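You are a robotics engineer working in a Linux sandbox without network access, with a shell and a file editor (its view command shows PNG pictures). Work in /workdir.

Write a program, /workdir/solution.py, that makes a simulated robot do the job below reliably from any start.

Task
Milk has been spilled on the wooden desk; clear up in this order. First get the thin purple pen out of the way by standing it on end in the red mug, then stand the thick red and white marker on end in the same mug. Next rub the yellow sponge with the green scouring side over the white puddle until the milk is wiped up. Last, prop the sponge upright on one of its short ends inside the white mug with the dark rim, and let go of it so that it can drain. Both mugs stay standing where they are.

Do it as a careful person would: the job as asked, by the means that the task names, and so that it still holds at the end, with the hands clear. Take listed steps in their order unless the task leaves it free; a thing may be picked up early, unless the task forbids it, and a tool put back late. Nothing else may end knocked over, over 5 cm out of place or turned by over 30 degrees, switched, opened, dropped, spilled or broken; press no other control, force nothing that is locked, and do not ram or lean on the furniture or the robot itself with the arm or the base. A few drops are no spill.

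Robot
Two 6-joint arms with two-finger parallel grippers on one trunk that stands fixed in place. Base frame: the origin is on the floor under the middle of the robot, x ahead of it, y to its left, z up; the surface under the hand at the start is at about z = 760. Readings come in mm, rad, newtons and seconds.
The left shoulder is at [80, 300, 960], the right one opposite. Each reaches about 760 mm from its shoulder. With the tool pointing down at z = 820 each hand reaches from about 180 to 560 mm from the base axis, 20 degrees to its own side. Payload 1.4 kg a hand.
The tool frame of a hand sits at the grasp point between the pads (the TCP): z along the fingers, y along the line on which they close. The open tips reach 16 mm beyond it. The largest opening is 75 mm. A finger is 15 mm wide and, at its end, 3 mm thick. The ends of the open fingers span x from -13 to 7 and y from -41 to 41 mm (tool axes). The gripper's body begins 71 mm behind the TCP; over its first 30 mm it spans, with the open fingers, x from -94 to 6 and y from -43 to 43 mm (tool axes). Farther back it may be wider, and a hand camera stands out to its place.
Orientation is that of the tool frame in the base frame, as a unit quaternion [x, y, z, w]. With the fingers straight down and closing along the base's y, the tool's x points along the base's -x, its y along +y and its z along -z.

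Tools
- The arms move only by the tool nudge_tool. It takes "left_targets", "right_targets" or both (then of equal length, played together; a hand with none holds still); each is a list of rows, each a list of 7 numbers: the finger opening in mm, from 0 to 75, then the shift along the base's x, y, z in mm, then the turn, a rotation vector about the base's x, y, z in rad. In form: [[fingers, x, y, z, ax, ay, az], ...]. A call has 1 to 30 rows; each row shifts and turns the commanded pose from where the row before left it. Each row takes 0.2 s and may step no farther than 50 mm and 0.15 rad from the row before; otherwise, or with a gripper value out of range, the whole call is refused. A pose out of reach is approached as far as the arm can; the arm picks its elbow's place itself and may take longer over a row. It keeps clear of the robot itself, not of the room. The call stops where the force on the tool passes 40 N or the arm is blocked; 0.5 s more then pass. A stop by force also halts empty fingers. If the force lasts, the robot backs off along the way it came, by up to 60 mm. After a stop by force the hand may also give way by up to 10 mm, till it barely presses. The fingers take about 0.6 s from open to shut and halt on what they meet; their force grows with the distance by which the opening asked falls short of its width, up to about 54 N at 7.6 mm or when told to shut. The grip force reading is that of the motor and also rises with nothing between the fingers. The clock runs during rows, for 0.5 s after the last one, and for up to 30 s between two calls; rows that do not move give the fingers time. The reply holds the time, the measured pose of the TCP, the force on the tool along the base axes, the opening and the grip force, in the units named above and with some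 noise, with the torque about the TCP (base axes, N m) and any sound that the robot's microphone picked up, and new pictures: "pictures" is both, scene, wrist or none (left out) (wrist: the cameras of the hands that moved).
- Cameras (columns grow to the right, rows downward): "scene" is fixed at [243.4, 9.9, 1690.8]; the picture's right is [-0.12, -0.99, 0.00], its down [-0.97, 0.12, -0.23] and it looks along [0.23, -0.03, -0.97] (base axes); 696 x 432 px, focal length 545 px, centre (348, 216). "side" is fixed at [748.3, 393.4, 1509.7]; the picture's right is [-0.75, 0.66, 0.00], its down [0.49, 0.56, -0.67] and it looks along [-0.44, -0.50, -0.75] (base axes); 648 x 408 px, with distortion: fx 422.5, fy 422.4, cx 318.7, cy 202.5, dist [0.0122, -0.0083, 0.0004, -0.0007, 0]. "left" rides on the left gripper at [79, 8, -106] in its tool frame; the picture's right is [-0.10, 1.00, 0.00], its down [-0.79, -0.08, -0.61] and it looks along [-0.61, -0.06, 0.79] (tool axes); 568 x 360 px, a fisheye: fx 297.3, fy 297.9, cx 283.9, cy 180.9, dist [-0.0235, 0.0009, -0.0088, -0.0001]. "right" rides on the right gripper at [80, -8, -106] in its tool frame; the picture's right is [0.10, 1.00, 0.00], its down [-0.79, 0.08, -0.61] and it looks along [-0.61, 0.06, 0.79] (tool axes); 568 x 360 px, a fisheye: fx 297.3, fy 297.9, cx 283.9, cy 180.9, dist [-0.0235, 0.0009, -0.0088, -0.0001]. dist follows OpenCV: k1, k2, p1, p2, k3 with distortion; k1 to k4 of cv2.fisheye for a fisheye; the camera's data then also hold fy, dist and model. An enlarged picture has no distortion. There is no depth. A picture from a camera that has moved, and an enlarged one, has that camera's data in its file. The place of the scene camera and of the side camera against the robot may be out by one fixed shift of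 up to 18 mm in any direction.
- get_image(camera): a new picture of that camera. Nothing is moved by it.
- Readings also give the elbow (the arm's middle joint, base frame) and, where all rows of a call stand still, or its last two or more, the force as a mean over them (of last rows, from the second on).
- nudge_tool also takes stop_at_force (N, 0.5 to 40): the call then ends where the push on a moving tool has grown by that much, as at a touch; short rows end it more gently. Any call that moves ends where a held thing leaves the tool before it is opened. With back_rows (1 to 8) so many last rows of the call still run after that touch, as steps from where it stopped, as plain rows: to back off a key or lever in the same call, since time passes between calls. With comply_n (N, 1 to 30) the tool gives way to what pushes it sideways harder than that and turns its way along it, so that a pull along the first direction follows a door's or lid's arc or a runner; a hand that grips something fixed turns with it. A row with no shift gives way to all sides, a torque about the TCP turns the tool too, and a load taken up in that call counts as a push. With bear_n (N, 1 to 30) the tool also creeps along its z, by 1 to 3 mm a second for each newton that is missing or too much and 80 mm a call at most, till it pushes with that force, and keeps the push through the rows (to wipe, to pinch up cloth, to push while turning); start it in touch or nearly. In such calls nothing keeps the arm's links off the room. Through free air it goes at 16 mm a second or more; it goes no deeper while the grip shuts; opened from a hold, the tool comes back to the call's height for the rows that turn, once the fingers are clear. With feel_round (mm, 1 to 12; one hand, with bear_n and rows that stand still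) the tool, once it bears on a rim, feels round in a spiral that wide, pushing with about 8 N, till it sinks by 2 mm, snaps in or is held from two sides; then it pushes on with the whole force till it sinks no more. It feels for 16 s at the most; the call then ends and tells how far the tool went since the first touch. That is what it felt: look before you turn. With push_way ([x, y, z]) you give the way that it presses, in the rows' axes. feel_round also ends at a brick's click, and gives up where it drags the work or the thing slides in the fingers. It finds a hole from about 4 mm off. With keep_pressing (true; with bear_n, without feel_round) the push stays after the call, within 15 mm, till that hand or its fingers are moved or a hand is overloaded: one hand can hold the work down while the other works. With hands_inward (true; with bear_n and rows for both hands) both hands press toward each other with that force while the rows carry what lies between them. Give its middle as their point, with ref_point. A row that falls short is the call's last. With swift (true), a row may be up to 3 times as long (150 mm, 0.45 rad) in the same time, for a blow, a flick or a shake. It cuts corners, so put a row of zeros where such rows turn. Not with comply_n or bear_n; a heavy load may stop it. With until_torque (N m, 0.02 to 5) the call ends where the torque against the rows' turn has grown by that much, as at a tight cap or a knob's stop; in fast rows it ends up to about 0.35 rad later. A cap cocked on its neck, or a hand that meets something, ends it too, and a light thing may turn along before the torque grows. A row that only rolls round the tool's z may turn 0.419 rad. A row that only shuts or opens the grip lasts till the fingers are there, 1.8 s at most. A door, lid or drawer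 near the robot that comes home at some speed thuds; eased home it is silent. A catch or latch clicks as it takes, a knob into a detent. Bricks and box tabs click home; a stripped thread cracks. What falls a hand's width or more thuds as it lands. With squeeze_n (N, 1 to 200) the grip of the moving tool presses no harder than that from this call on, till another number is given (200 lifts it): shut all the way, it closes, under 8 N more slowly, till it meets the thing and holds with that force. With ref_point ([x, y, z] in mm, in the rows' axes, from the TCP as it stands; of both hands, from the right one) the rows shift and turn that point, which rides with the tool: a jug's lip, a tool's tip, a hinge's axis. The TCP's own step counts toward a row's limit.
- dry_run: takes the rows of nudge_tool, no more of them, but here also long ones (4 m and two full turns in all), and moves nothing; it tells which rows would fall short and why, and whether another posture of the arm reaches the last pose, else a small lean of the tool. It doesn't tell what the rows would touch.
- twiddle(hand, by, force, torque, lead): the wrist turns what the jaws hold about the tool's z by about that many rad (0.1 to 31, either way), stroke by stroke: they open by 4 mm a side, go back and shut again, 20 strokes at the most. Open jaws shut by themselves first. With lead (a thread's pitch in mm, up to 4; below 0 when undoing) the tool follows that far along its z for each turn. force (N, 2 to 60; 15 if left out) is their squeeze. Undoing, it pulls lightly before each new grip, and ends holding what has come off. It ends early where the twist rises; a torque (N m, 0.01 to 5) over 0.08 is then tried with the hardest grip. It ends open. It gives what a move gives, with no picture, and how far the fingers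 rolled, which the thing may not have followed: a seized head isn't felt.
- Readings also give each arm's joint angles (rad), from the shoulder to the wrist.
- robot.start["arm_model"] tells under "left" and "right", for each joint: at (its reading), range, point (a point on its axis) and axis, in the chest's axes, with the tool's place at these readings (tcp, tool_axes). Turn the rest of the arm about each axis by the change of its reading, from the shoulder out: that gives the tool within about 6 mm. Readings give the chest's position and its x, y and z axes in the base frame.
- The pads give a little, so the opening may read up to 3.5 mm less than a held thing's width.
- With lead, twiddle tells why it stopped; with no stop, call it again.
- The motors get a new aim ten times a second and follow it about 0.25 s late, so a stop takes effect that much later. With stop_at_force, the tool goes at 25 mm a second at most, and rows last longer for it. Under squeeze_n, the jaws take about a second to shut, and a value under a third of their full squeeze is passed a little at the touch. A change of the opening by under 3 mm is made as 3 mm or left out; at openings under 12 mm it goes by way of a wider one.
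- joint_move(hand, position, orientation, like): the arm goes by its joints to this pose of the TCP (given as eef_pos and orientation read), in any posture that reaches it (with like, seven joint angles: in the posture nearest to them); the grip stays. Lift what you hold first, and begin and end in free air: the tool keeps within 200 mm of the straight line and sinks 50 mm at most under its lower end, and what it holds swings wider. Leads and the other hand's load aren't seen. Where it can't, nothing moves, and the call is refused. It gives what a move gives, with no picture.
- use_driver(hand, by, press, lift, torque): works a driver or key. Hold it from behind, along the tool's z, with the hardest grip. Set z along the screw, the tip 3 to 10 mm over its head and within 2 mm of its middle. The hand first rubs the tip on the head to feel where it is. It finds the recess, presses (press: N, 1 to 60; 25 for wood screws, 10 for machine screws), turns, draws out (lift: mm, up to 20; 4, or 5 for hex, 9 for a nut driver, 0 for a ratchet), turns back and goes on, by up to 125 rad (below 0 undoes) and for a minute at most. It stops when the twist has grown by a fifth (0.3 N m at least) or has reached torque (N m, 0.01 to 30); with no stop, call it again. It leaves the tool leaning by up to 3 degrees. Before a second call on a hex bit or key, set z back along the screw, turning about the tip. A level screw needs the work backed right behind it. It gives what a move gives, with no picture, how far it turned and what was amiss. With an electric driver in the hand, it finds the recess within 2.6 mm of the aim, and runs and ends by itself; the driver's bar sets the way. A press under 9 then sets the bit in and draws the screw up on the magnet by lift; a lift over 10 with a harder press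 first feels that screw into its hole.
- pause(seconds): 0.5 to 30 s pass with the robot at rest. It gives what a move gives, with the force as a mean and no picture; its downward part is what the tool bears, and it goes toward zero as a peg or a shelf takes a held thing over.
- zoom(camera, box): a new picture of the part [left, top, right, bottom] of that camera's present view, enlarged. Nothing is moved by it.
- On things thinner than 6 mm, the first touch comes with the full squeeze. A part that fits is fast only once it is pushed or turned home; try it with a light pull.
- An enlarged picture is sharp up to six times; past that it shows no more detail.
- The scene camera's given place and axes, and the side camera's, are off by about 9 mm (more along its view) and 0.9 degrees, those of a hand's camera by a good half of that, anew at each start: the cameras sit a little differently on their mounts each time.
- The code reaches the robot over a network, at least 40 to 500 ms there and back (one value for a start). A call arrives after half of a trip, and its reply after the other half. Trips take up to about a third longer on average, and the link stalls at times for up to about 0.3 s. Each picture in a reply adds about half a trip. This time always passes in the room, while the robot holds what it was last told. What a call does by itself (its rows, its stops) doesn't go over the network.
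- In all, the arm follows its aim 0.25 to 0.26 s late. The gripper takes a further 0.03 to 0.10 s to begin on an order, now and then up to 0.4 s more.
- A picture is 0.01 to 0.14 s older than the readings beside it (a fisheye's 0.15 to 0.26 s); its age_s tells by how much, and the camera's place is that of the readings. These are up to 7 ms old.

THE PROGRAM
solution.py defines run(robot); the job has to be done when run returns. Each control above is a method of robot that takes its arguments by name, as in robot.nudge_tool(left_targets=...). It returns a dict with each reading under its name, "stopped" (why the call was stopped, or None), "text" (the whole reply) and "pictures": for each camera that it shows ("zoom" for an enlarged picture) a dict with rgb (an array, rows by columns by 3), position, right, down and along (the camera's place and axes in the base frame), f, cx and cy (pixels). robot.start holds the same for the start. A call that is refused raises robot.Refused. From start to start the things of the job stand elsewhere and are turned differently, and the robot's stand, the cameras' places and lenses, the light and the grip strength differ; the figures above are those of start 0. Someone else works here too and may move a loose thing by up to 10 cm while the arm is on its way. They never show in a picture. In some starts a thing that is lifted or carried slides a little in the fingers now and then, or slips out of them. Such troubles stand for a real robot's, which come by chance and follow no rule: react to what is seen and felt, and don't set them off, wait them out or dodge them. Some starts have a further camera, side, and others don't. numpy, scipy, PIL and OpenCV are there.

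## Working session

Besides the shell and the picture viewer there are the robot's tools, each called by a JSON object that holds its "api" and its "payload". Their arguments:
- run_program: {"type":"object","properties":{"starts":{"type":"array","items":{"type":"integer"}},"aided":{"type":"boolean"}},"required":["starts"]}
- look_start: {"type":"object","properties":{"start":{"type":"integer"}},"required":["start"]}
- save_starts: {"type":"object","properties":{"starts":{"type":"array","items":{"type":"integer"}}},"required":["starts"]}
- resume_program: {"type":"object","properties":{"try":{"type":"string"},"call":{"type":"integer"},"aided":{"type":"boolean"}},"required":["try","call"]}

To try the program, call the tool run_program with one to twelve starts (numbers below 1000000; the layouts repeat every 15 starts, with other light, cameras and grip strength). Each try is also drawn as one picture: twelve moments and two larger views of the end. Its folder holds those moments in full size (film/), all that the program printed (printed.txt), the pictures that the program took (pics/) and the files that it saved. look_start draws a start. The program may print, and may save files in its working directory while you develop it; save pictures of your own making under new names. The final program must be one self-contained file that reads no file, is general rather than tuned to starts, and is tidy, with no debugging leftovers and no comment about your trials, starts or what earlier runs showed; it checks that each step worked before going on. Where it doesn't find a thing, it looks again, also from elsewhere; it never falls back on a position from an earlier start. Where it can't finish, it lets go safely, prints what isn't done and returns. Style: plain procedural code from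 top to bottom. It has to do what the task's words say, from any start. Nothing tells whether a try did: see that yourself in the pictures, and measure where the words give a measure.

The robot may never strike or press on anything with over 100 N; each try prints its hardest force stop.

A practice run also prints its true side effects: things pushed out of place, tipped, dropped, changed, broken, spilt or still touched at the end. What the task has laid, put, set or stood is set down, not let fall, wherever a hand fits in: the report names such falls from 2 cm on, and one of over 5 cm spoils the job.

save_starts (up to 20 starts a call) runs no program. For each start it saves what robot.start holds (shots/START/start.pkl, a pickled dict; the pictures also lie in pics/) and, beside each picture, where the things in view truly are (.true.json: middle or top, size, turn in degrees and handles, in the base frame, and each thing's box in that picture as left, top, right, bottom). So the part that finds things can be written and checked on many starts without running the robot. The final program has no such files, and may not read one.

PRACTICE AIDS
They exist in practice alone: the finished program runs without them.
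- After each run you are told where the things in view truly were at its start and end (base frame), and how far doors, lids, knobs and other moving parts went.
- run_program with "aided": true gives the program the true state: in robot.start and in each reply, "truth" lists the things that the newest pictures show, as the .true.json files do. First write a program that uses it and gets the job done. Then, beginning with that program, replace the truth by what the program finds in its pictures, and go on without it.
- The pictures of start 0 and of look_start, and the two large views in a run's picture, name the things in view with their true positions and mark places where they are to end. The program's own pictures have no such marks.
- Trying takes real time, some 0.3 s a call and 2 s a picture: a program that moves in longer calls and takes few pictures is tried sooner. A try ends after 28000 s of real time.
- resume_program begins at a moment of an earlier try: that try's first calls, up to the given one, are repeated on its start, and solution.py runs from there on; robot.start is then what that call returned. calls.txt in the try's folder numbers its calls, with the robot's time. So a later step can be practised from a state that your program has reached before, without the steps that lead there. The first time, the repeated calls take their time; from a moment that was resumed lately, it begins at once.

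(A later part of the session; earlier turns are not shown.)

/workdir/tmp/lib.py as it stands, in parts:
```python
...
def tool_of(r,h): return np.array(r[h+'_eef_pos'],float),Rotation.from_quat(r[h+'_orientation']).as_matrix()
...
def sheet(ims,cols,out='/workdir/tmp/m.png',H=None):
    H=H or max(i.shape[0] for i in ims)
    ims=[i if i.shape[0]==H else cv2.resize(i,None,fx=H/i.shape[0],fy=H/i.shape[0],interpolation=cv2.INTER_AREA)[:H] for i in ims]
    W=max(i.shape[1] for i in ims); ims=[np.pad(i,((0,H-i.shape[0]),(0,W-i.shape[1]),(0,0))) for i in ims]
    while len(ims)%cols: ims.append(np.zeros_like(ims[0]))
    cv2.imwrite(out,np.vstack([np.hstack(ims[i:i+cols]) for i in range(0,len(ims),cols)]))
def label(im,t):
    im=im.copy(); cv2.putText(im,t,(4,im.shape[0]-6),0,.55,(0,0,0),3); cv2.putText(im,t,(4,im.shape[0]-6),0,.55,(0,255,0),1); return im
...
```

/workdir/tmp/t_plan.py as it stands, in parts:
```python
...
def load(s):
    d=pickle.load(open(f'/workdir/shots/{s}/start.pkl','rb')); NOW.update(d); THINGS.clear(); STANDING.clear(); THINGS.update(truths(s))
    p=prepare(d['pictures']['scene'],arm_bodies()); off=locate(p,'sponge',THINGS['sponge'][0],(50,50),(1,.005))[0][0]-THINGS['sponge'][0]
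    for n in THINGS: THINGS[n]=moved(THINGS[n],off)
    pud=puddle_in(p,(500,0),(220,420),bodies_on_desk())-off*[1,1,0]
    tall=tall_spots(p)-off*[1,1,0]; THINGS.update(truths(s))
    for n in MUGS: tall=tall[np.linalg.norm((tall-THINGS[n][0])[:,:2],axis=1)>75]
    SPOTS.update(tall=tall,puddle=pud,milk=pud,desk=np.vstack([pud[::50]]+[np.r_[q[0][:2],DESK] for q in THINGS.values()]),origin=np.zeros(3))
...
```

```bash
cd /workdir; grep -n -E 'Setback|PLAN|SURVEY' runs/011_start3/printed.txt | cut -c1-150; echo;  grep -n -E 'Setback|PLAN|SURVEY' runs/011_start2/printed.txt | cut -c1-150; echo;  grep -n -E 'Setback|PLAN|SURVEY' runs/011_start4/printed.txt | cut -c1-150
```

```text
19:SURVEY 4.3 lying ['pen', 'marker', 'sponge', 'red mug', 'white mug'] standing [] puddle 4864 [408.1 -69.3 760. ]
20:PLAN pen end 0.08 left [15.7 34.4  0. ] (20, 0) cpu 0.2
112:SURVEY 59.1 lying ['marker', 'sponge', 'red mug', 'white mug'] standing ['pen'] puddle 4864 [408.1 -69.3 760. ]
113:PLAN marker end 0.23 left [35.1 34.4  0. ] (20, 0) cpu 1.2
199:SURVEY 112.8 lying ['sponge', 'red mug', 'white mug'] standing ['pen', 'marker'] puddle 4864 [408.1 -69.3 760. ]
200:PLAN sponge middle 0.03 right [ 0.2 28.6  0. ] (43.0, 8) cpu 0.2
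296:SURVEY 190.6 lying ['sponge', 'red mug', 'white mug'] standing ['pen', 'marker'] puddle 4864 [408.1 -69.3 760. ]
299:PLAN sponge middle 0.0 left [17.2 28.6  0. ] (43.0, 8) cpu 0.3
407:SURVEY 274.8 lying ['sponge', 'red mug', 'white mug'] standing ['pen', 'marker'] puddle 4864 [408.1 -69.3 760. ]
410:PLAN sponge end 0.06 right [22.1 34.4  0. ] (14, 4) cpu 0.1
454:Setback: the sponge can't be stood up from this grip
493:SURVEY 331.7 lying ['sponge', 'red mug', 'white mug'] standing ['pen', 'marker'] puddle 4864 [408.1 -69.3 760. ]
494:PLAN sponge end 0.05 right [28.8 34.4  0. ] (14, 4) cpu 0.1
540:Setback: the sponge can't be stood up from this grip
581:SURVEY 384.0 lying ['sponge', 'red mug', 'white mug'] standing ['pen', 'marker'] puddle 4864 [408.1 -69.3 760. ]
582:PLAN sponge end 0.06 right [21.8 34.4  0. ] (14, 4) cpu 0.1
636:Setback: the sponge can't be stood up from this grip
677:SURVEY 445.5 lying ['sponge', 'red mug', 'white mug'] standing ['pen', 'marker'] puddle 4864 [408.1 -69.3 760. ]
678:PLAN sponge end 0.05 right [14.7 34.4  0. ] (14, 4) cpu 0.2
727:Setback: the sponge can't be stood up from this grip
766:SURVEY 504.2 lying ['sponge', 'red mug', 'white mug'] standing ['pen', 'marker'] puddle 4864 [408.1 -69.3 760. ]
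767:PLAN sponge end 0.05 right [23.1 34.4  0. ] (14, 4) cpu 0.2
816:Setback: the sponge can't be stood up from this grip
857:SURVEY 564.1 lying ['sponge', 'red mug', 'white mug'] standing ['pen', 'marker'] puddle 4864 [408.1 -69.3 760. ]
858:PLAN sponge end 0.06 right [15.5 34.4  0. ] (14, 4) cpu 0.1
980:SURVEY 627.0 lying ['red mug', 'white mug'] standing ['sponge', 'pen', 'marker'] puddle 4864 [408.1 -69.3 760. ]

19:SURVEY 4.0 lying ['pen', 'marker', 'sponge', 'red mug', 'white mug'] standing [] puddle 4256 [ 417.1 -163.8  760. ]
20:PLAN pen end 0.31 left [ 9.2 34.4  0. ] (20, 0) cpu 0.2
109:SURVEY 50.3 lying ['marker', 'sponge', 'red mug', 'white mug'] standing ['pen'] puddle 4256 [ 417.1 -163.8  760. ]
110:PLAN marker end 0.39 right [ 3.2 40.1  0. ] (20, 0) cpu 1.2
213:Setback: the marker has not gone into the red mug
250:SURVEY 131.7 lying ['marker', 'sponge', 'red mug', 'white mug'] standing ['pen'] puddle 4256 [ 417.1 -163.8  760. ]
251:PLAN marker end 0.34 right [13.9 40.1  0. ] (20, 0) cpu 1.3
343:SURVEY 182.8 lying ['sponge', 'red mug', 'white mug'] standing ['pen', 'marker'] puddle 4256 [ 417.1 -163.8  760. ]
344:PLAN sponge middle 0.29 right [ 68.6  14.3 -11.5] (40.0, 8) cpu 0.1
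440:SURVEY 253.3 lying ['sponge', 'red mug', 'white mug'] standing ['pen', 'marker'] puddle 4256 [ 417.1 -163.8  760. ]
443:PLAN sponge end 0.2 right [102.4  40.1   0. ] (14, 4) cpu 0.2
543:SURVEY 302.9 lying ['red mug', 'white mug'] standing ['sponge', 'pen', 'marker'] puddle 4256 [ 417.1 -163.8  760. ]

19:SURVEY 3.5 lying ['pen', 'marker', 'sponge', 'red mug', 'white mug'] standing [] puddle 4340 [ 478.2 -158.8  760. ]
20:PLAN pen end 0.26 left [302.3  40.1   0. ] (20, 0) cpu 0.1
107:SURVEY 45.3 lying ['marker', 'sponge', 'red mug', 'white mug'] standing ['pen'] puddle 4340 [ 478.2 -158.8  760. ]
108:PLAN marker end 0.54 left [331.3  34.4   0. ] (20, 0) cpu 0.5
194:SURVEY 85.2 lying ['sponge', 'red mug', 'white mug'] standing ['pen', 'marker'] puddle 4340 [ 478.2 -158.8  760. ]
195:PLAN sponge middle 0.1 right [ 4.7 28.6  0. ] (43.0, 8) cpu 0.1
253:Setback: the right hand was stopped: stopped in row 10 (right hand): the held thing left the tool; the commanded pose is now the measured one
294:SURVEY 144.0 lying ['sponge', 'red mug', 'white mug'] standing ['pen', 'marker'] puddle 4340 [ 478.2 -158.8  760. ]
297:PLAN sponge end 0.07 right [-1.6 34.4  0. ] (14, 4) cpu 0.1
415:SURVEY 194.5 lying ['red mug', 'white mug'] standing ['sponge', 'pen', 'marker'] puddle 4340 [ 478.2 -158.8  760. ]
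```

```bash
cd /workdir/tmp; python v.py 011_start9 5 330 '27,29,32,44,45,46,50,63,67,83' c
```

```text
(no output)
```

View /workdir/tmp/m.png

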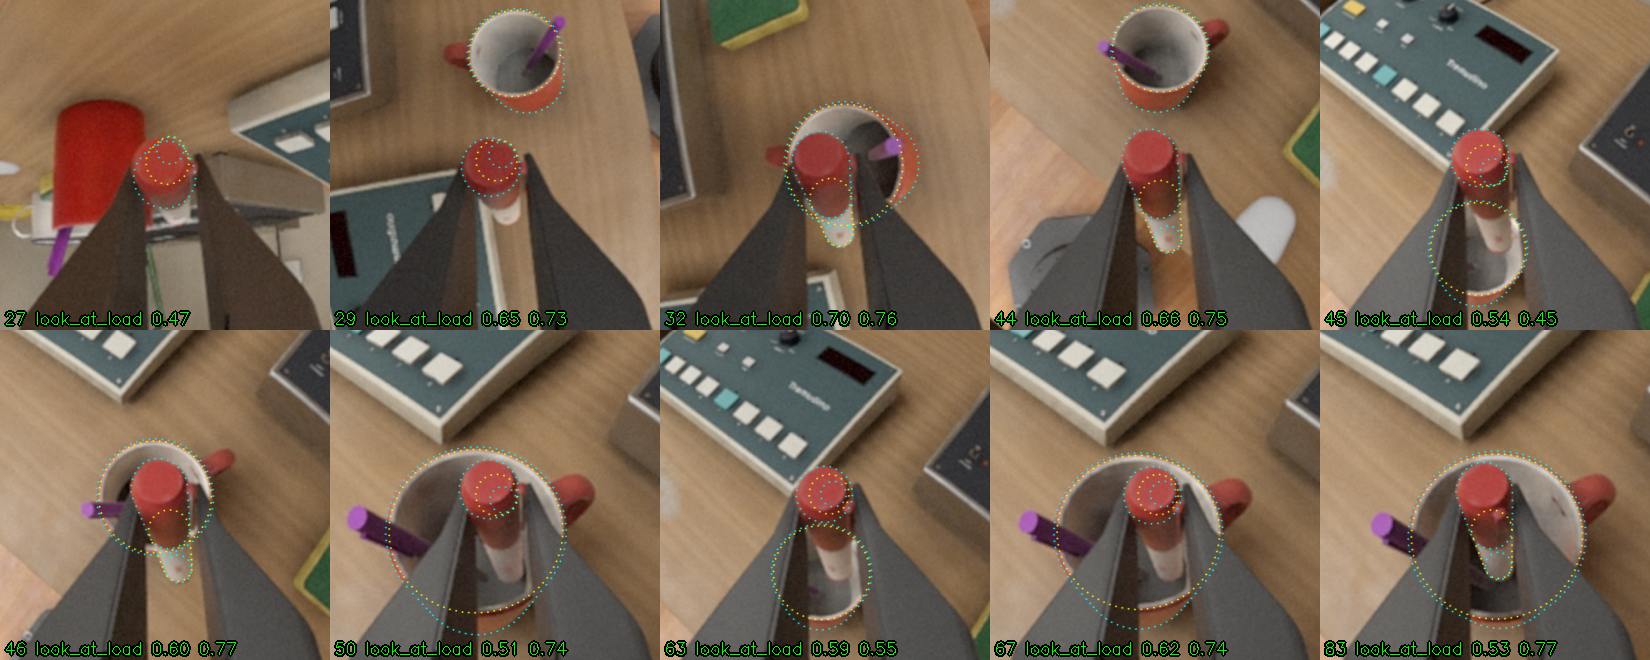

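```bash
cd /workdir; sed -n 232,262p runs/011_start4/printed.txt | grep -v truth | cut -c1-220; sed -n 232,275p runs/011_start4/printed.txt | grep truth | sed -E "s/.*('sponge', [^)]*).*/\1/" | uniq; echo; sed -n 432,456p runs/011_start3/printed.txt | grep -v truth | cut -c1-220
```

```text
      [41] held sponge q=0.79 [-0.7  1.8 13.4] foot [-42.2   4.3  35.4] pitch 62.0
88 t=108.8 r wipe/steer/glide n=5 [ 463.3 -175.7  794.3] lag [ 0.9 -1.8  5.9] [ 0.4 -0.5  0.2] F [0.3, -0.4, 2.3] o 42.2 7.2  
89 t=109.9 r wipe/touch_down/glide n=2 [ 462.9 -175.2  788. ] lag [ 0.5 -1.3  5.6] [ 0.4 -0.4  0.2] F [0.6, -0.4, 0.8] o 42.2 7.2  
90 t=110.9 r wipe/touch_down/glide n=2 [ 463.6 -175.   781.9] lag [ 1.2 -1.1  5.5] [ 0.4 -0.5  0.2] F [1.1, -1.1, 1.5] o 42.2 7.3  
91 t=112.0 r wipe/touch_down/glide n=2 [ 464.7 -174.6  779. ] lag [ 2.3 -0.7  8.6] [ 0.4 -0.6  0.2] F [-1.7, 0.3, 3.9] o 42.2 7.8  
92 t=113.0 r wipe/touch_down/glide n=2 [ 465.5 -174.   776.8] lag [ 3.1 -0.1 12.4] [ 0.4 -0.8  0.2] F [-2.5, -1.4, 5.9] o 42.4 8.2  
93 t=115.8 r wipe n=30 [ 465.1 -173.3  778.3] lag [32.8 31.3 15.9] [-3.1 -1.9 -1.1] F [0.3, -0.5, 1.5] o 42.2 7.8 stopped in row 9 (right hand): the held thing left the tool; the commanded pose is now the measured one 
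94 t=117.5 r wipe n=30 [ 468.  -168.5  778.5] lag [-22.9 -22.5  16.1] [-0.6 -6.2 -1.9] F [0.0, -0.6, 1.3] o 42.2 7.3 stopped in row 4 (right hand): the held thing left the tool; the commanded pose is now the measured one
95 t=120.9 r wipe n=30 [ 466.3 -183.   781.2] lag [  5.  -49.4  18.8] [-7.1  6.  -0.1] F [1.5, 1.4, 2.5] o 42.2 7.9 stopped in row 13 (right hand): the held thing left the tool; the commanded pose is now the measured one
96 t=122.5 r wipe n=30 [ 467.6 -178.1  781.1] lag [-33.6  14.   18.7] [-8.2  0.2 -2.6] F [0.0, 0.3, 2.2] o 42.2 7.7 stopped in row 3 (right hand): the held thing left the tool; the commanded pose is now the measured one 
97 t=125.2 r wipe n=30 [ 457.6 -183.8  776.7] lag [-46.9  -8.2  14.3] [ 6.7 -3.6  1.5] F [2.7, 0.3, 1.6] o 42.2 7.4 stopped in row 10 (right hand): the held thing left the tool; the commanded pose is now the measured one
Setback: the right hand was stopped: stopped in row 10 (right hand): the held thing left the tool; the commanded pose is now the measured one
98 t=127.0 r recover/glide n=6 [ 451.6 -187.5  902.7] lag [-6.  -3.7 -9. ] [-1.   1.4 -0.2] F [1.1, -0.4, -2.2] o 42.2 7.2  
99 t=129.3 r recover/lay_down/travel n=7 [451.6 -48.8 869.2] lag [-3.2 -4.   0.7] [-0.8 -0.  -0.1] F [-4.2, -2.8, -0.6] o 42.2 7.3  
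      [42] held sponge q=0.79 [-0.9  1.9 14.1] foot [-41.9   4.6  37. ] pitch 60.8
101 t=132.4 r recover/lay_down/steer/glide n=9 [451.9 -43.7 793.9] lag [-3.6 -6.2  2.7] [-0.7  0.9  0.1] F [-1.0, -1.0, 1.9] o 42.2 7.7  
102 t=133.4 r recover/lay_down/touch_down/glide n=2 [452.4 -42.1 788.4] lag [-3.1 -4.6  3.2] [-0.5  0.8  0. ] F [0.0, -1.3, 1.3] o 42.2 7.8  
'sponge', [467.0, -175.0, 790.0], None
'sponge', [466.0, -174.0, 783.0], None
'sponge', [467.0, -174.0, 778.0], None
'sponge', [467.0, -174.0, 777.0], None
'sponge', [468.0, -173.0, 776.0], None
'sponge', [471.0, -168.0, 777.0], None
'sponge', [468.0, -182.0, 778.0], None
'sponge', [470.0, -179.0, 778.0], None
'sponge', [460.0, -180.0, 776.0], None
'sponge', [454.0, -184.0, 898.0], None
'sponge', [453.0, -45.0, 863.0], None
'sponge', [455.0, -43.0, 788.0], None
'sponge', [456.0, -42.0, 782.0], None
'sponge', [458.0, -40.0, 779.0], None
'sponge', [458.0, -40.0, 777.0], None
'sponge', [458.0, -40.0, 776.0], None
'sponge', [459.0, -39.0, 776.0], None

173 t=294.4 r pick_up/straddle_sponge/steer/glide n=3 [366.4  54.8 779.5] lag [1.7 9.3 3.8] [2.4 0.2 0.2] F [-1.0, 0.2, 3.4] o 75.0 0.1  
      [73] locate sponge q=0.94 [401.   69.2 774.3] x [0.93, 0.36, 0.0]
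      track there [401.   69.2 774.3] level [ 2.8 -0.2]
175 t=298.1 r pick_up/set_fingers n=1 [367.1  55.8 779.6] lag [ 2.4 10.3  3.9] [ 2.5 -0.1  0.4] F [0.2, 0.0, -0.3] o 48.2 5.5 stopped in row 1 (right hand): the held thing left the tool; the commanded pose is now the mea
176 t=299.1 r pick_up/set_fingers n=1 [367.6  53.2 778.7] lag [2.9 7.7 3. ] [ 1.9 -0.3  0.1] F [-0.2, 0.4, 2.3] o 48.2 5.8  
177 t=301.1 r pick_up/rise/glide n=5 [361.8  43.6 860.2] lag [-2.9 -1.9 -9.8] [-0.7  1.3  0. ] F [-0.9, -0.5, -2.2] o 48.0 5.2  
      [74] held sponge q=0.84 [-28.8   2.6  31.1] foot [-67.3   3.3  58.1] pitch 55.0
SIDE sponge 0.05 (-102, [0.0, 0.0, 1.0], array([0., 0., 0.]), 'release', np.float64(7.0))
179 t=306.9 r stand_in_mug/come_to_mug/travel n=20 [ 493.6 -302.   981.1] lag [-1.6 -1.1 -0.4] [-0.4 -0.2  0.3] F [-0.5, 0.5, 0.0] o 48.0 4.9  
      [76] held sponge q=0.85 [-25.1  -2.3   6.5] foot [-70.1  -4.5  19.9] pitch 73.4
      [76] locate white mug q=0.90 [ 510.4 -215.9  849.5] x [-0.58, 0.81, 0.05]
      track there [ 507.8 -226.1  843.2] level [ 1.6 -4.5]
SIDE sponge 0.43 (-102, [0.0, 0.0, 1.0], array([0., 0., 0.]), 'release', np.float64(35.0))
Setback: the sponge can't be stood up from this grip
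182 t=309.8 r recover/glide n=2 [ 493.5 -302.   981. ] lag [-1.7 -1.1 -0.5] [-0.4 -0.1  0.3] F [-2.5, 0.9, -0.5] o 48.0 5.2  
```

```bash
cd /workdir; python tmp/p.py 011_start3 160 400 | grep -E 'held sponge|SIDE|Setback|set_fingers|come/travel|TRUE sponge.*9[0-9][0-9]\]' | cut -c1-170; cd tmp;  python v.py 011_start3 4 330 '73,74,76,77,89,91,105,107' c
```

```text
175 t=298.1 r pick_up/set_fingers n=1 [367.1 55.8 779.6] lag [2.4 10.3 3.9] Fz -0.3 o 48.2 5.5 stopped in row 1 (right hand): the held thing left the tool 
176 t=299.1 r pick_up/set_fingers n=1 [367.6 53.2 778.7] lag [2.9 7.7 3. ] Fz 2.3 o 48.2 5.8 
 [74] held sponge q=0.84 [-28.8 2.6 31.1] foot [-67.3 3.3 58.1] pitch 55.0
SIDE sponge 0.05 (-102, [0.0, 0.0, 1.0], array([0., 0., 0.]), 'release', np.float64(7.0))
179 t=306.9 r come/travel n=20 [493.6 -302. 981.1] lag [-1.6 -1.1 -0.4] Fz 0.0 o 48.0 4.9 
     TRUE sponge [488, -314, 952] 
 [76] held sponge q=0.85 [-25.1 -2.3 6.5] foot [-70.1 -4.5 19.9] pitch 73.4
SIDE sponge 0.43 (-102, [0.0, 0.0, 1.0], array([0., 0., 0.]), 'release', np.float64(35.0))
Setback: the sponge can't be stood up from this grip
 [77] held sponge q=0.83 [-27.8 -0. 29.9] foot [-66.3 -2.3 56.8] pitch 55.1
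189 t=323.9 r recover/lay_down/let_go/set_fingers n=1 [361.4 54.6 784.2] lag [-2.3 8.2 13.2] Fz 0.3 o 74.9 0.1 
212 t=358.4 r pick_up/set_fingers n=1 [365.4 50.8 782.3] lag [2.3 2. 4.4] Fz 1.2 o 47.4 6.2 stopped in row 1 (right hand): the held thing left the tool 
213 t=359.5 r pick_up/set_fingers n=1 [365.9 50.5 782.3] lag [2.8 1.7 4.4] Fz 2.2 o 47.4 5.5 
 [90] held sponge q=0.37 [-13. -0.7 15.8] foot [-49.6 0.8 45.2] pitch 51.2
SIDE sponge 0.12 (120, [0.0, 0.0, 1.0], array([0., 0., 0.]), 'release', np.float64(27.0))
Setback: the sponge can't be stood up from this grip
 [91] held sponge q=0.56 [-21.7 0.9 29.9] foot [-60.6 1.9 56.2] pitch 55.9
224 t=375.7 r recover/lay_down/let_go/set_fingers n=1 [366.2 74.7 779.1] lag [0.1 6.7 11.6] Fz 5.2 o 74.9 0.0 
247 t=410.3 r pick_up/set_fingers n=1 [361. 71.6 781.7] lag [1.1 1.7 5.4] Fz 2.2 o 48.2 5.7 stopped in row 1 (right hand): the held thing left the tool 
248 t=411.4 r pick_up/set_fingers n=1 [361.1 71.9 781.6] lag [1.2 2. 5.3] Fz 2.3 o 48.2 5.5 
 [104] held sponge q=0.79 [-27.4 2.4 33.2] foot [-66.3 2. 59.5] pitch 55.9
SIDE sponge 0.04 (-102, [0.0, 0.0, 1.0], array([0., 0., 0.]), 'release', np.float64(7.0))
251 t=419.1 r come/travel n=20 [493.7 -304. 982.3] lag [0.5 -1.9 1.8] Fz 0.4 o 48.0 5.4 
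     TRUE sponge [489, -314, 953] 
 [106] held sponge q=0.27 [-22.7 -2.8 9.8] foot [-67.6 -3.5 23.8] pitch 72.7
SIDE sponge 0.29 (-102, [0.0, 0.0, 1.0], array([0., 0., 0.]), 'release', np.float64(33.0))
Setback: the sponge can't be stood up from this grip
     TRUE sponge [488, -314, 953] 
 [107] held sponge q=0.52 [-23.9 -2.7 27.2] foot [-61.9 0.1 54.6] pitch 54.2
262 t=437.2 r recover/lay_down/let_go/set_fingers n=1 [368.8 74.1 780.5] lag [2.1 1.1 12.7] Fz 1.3 o 75.0 0.0 
283 t=470.2 r pick_up/set_fingers n=1 [369.8 72.4 778.5] lag [2. 2.3 5.7] Fz 1.6 o 47.7 5.6 stopped in row 1 (right hand): the held thing left the tool 
284 t=471.3 r pick_up/set_fingers n=1 [369.4 72.7 778.6] lag [1.6 2.6 5.8] Fz 1.4 o 47.5 5.6 
 [119] held sponge q=0.87 [-30. 2.9 29.2] foot [-68.8 4.7 55.6] pitch 55.8
SIDE sponge 0.05 (-102, [0.0, 0.0, 1.0], array([0., 0., 0.]), 'release', np.float64(9.0))
287 t=479.1 r come/travel n=20 [495.5 -302. 982.4] lag [-0.2 -0.7 1.1] Fz -0.2 o 47.5 5.7 
     TRUE sponge [490, -316, 953] 
 [121] held sponge q=0.81 [-27.3 -3.1 8.7] foot [-72. -5.6 22.8] pitch 72.5
SIDE sponge 0.35 (-102, [0.0, 0.0, 1.0], array([0., 0., 0.]), 'release', np.float64(33.0))
Setback: the sponge can't be stood up from this grip
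 [122] held sponge q=0.85 [-29.5 -0.6 29. ] foot [-68.2 -2.7 55.7] pitch 55.4
297 t=496.2 r recover/lay_down/let_go/set_fingers n=1 [365. 51.3 781.6] lag [1.8 4.4 12.3] Fz 1.6 o 75.0 0.1 
318 t=528.5 r pick_up/set_fingers n=1 [369.4 49.1 779.9] lag [2.2 3.2 5.8] Fz 1.9 o 47.7 6.0 stopped in row 1 (right hand): the held thing left the tool 
319 t=529.6 r pick_up/set_fingers n=1 [369. 49.8 779.7] lag [1.8 3.9 5.6] Fz 2.2 o 47.7 5.9 
 [134] held sponge q=0.82 [-27.1 1.9 29. ] foot [-65.8 3.6 55.7] pitch 55.4
SIDE sponge 0.06 (-102, [0.0, 0.0, 1.0], array([0., 0., 0.]), 'release', np.float64(11.0))
322 t=537.6 r come/travel n=21 [496.6 -300.9 977.1] lag [-0.7 0.3 -1.2] Fz -1.8 o 47.7 5.2 
     TRUE sponge [491, -312, 948] 
 [136] held sponge q=0.32 [-24.1 -2.8 5.3] foot [-69.4 -5.2 17.6] pitch 74.8
SIDE sponge 0.32 (-96, [0.0, 0.0, 1.0], array([0., 0., 0.]), 'release', np.float64(37.0))
Setback: the sponge can't be stood up from this grip
 [137] held sponge q=0.51 [-24.4 -2.4 26. ] foot [-62.4 1.3 53.5] pitch 54.2
333 t=555.9 r recover/lay_down/let_go/set_fingers n=1 [370.8 74.2 779.6] lag [3.4 1.2 13.1] Fz 0.2 o 74.6 0.0 
356 t=591.1 r pick_up/set_fingers n=1 [373.9 78.3 784. ] lag [2.5 2.8 5.9] Fz -0.6 o 47.8 5.8 stopped in row 1 (right hand): the held thing left the tool 
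357 t=592.2 r pick_up/set_fingers n=1 [373. 78.8 783.5] lag [1.6 3.3 5.4] Fz 2.1 o 47.8 5.3 
 [150] held sponge q=0.42 [-13.9 -1.4 17.8] foot [-50.5 -0.4 47.3] pitch 51.2
SIDE sponge 0.1 (120, [0.0, 0.0, 1.0], array([0., 0., 0.]), 'release', np.float64(25.0))
360 t=599.8 r come/travel n=19 [458.8 -130.3 963.8] lag [-0.9 1.5 0.7] Fz 1.1 o 47.7 5.6 
     TRUE sponge [454, -122, 932] 
 [152] held sponge q=0.57 [-23.8 0. 30.8] foot [-63.3 0.1 56.3] pitch 57.1
SIDE sponge 0.04 (-102, [0.0, 0.0, 1.0], array([0., 0., 0.]), 'release', np.float64(11.0))
     TRUE sponge [500, -209, 947] 
 [153] held sponge q=0.56 [-23.9 -2.3 31.4] foot [-64.1 1.5 55.3] pitch 59.2
     TRUE sponge [501, -212, 915] 
     TRUE sponge [501, -213, 915] 
 [154] held sponge q=0.56 [-22.9 -2. 32.6] foot [-63.2 2.2 56.4] pitch 59.4
     TRUE sponge [502, -212, 918] 
 [155] held sponge q=0.59 [-23.9 -2.5 31.2] foot [-64.2 1.4 55. ] pitch 59.5
     TRUE sponge [501, -211, 914] 
 [156] held sponge q=0.59 [-23.7 -2.4 30.7] foot [-64.1 1.5 54.3] pitch 59.7
 [157] held sponge q=0.60 [-23.9 -2.3 31.3] foot [-64.2 2. 55. ] pitch 59.5
 [158] held sponge q=0.63 [-24.3 -2.6 32.9] foot [-64.4 1.3 57. ] pitch 58.9
 [159] held sponge q=0.62 [-25. -3.4 32.1] foot [-65.2 -0.1 56.2] pitch 59.0
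377 t=619.6 r stand_in_mug/let_go/set_fingers n=1 [495.6 -204.7 864.4] lag [0.9 -1.3 1.9] Fz 0.4 o 74.7 0.0 
```

View /workdir/tmp/m.png

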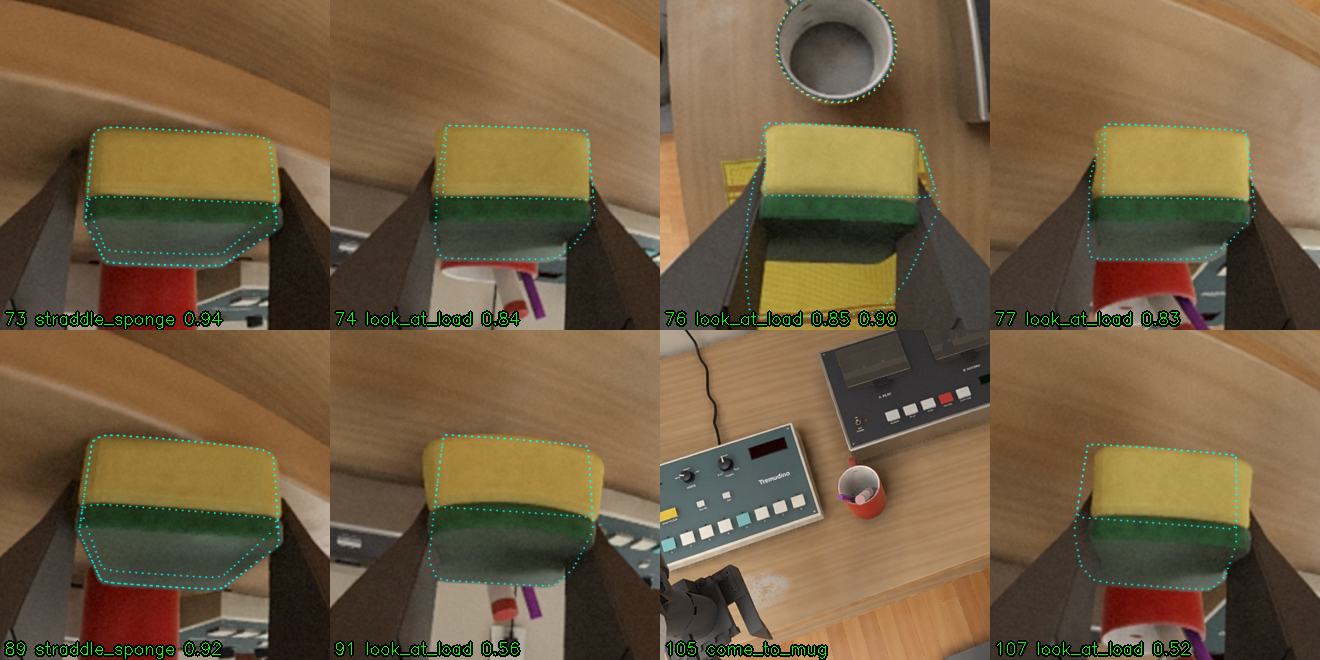

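```bash
cd /workdir/tmp; cat > mkheld.py <<'E'
from v import *
out=[]
for f in sorted(glob.glob('/workdir/runs/*/log.pkl')):
    run=f.split('/')[-2]
    if run<'008': continue
    L,M=pickle.load(open(f,'rb')); chain=None
    for i,e in enumerate(L):
        if 'look_at_load' in e['where'] and e['held']:
            h=list(e['held'])[0]
            lv=e.get('level',{h:np.eye(3)})[h]; t=tool_of(e['now'],h); t=(t[0],lv@t[1])
            if 'pick_up' in e['where'] or chain is None: chain=[]; out.append(chain)
            chain.append(dict(run=run,i=i,hand=h,tool=t,name=e['held'][h][0],hold=e['held'][h][1],picture=e['picture'],hiding=e['hiding'],where=e['where'],now=e['now']))
pickle.dump(out,open('held.pkl','wb'))
for c in out: print(c[0]['run'],c[0]['i'],c[0]['name'],len(c),c[0]['hold'][0])
E
python mkheld.py; cat > t4.py <<'E'
from v import *
C=pickle.load(open('held.pkl','rb')); ims=[]
for c in C:
    if c[0]['name']=='sponge':
        for e in (c[0],c[min(1,len(c)-1)],c[-1])[:3 if len(c)>3 else 2]:
            im=cv2.imdecode(e['picture']['rgb'],1)[90:290,184:384,::-1]
            ims.append(label(cv2.resize(im,(180,180)),f"{e['run'][2:].replace('start','')} {e['i']}"))
sheet(ims,9)
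E
python t4.py
```

```text
008_start0 7 pen 6 [-31.3   0.   41.6]
008_start0 21 marker 10 [-38.3   0.   35.4]
008_start0 84 sponge 4 [ 0.6  0.  12.1]
008_start0 110 sponge 6 [-27.2   0.   26. ]
011_start2 7 pen 7 [-33.6   0.   37.8]
011_start2 23 marker 13 [-36.1  -0.   39.7]
011_start2 46 marker 7 [-36.1  -0.   39.7]
011_start2 64 sponge 4 [-2.6  0.  10.5]
011_start2 80 sponge 7 [-26.6  -0.   28.5]
011_start3 8 pen 6 [-33.6  -0.   37.8]
011_start3 23 marker 6 [-38.3  -0.   35.4]
011_start3 40 sponge 4 [-1.1  0.  11.3]
011_start3 58 sponge 4 [-1.1 -0.  11.3]
011_start3 74 sponge 3 [-27.7   0.   25.1]
011_start3 90 sponge 2 [-27.7   0.   25.1]
011_start3 104 sponge 3 [-27.7   0.   25.1]
011_start3 119 sponge 3 [-27.7   0.   25.1]
011_start3 134 sponge 3 [-27.7   0.   25.1]
011_start3 150 sponge 9 [-27.7   0.   25.1]
011_start4 7 pen 6 [-31.3  -0.   41.6]
011_start4 22 marker 6 [-38.3   0.   35.4]
011_start4 39 sponge 3 [-1.1  0.  11.3]
011_start4 54 sponge 10 [-27.7   0.   25.1]
011_start9 8 pen 8 [-31.3  -0.   41.6]
011_start9 27 marker 6 [-36.1  -0.   39.7]
011_start9 42 marker 9 [-38.3   0.   35.4]
011_start9 60 marker 8 [-38.3   0.   35.4]
011_start9 77 marker 6 [-38.3   0.   35.4]
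011_start9 94 sponge 3 [-0.1  0.  11.3]
011_start9 109 sponge 10 [-26.6   0.   28.5]
```

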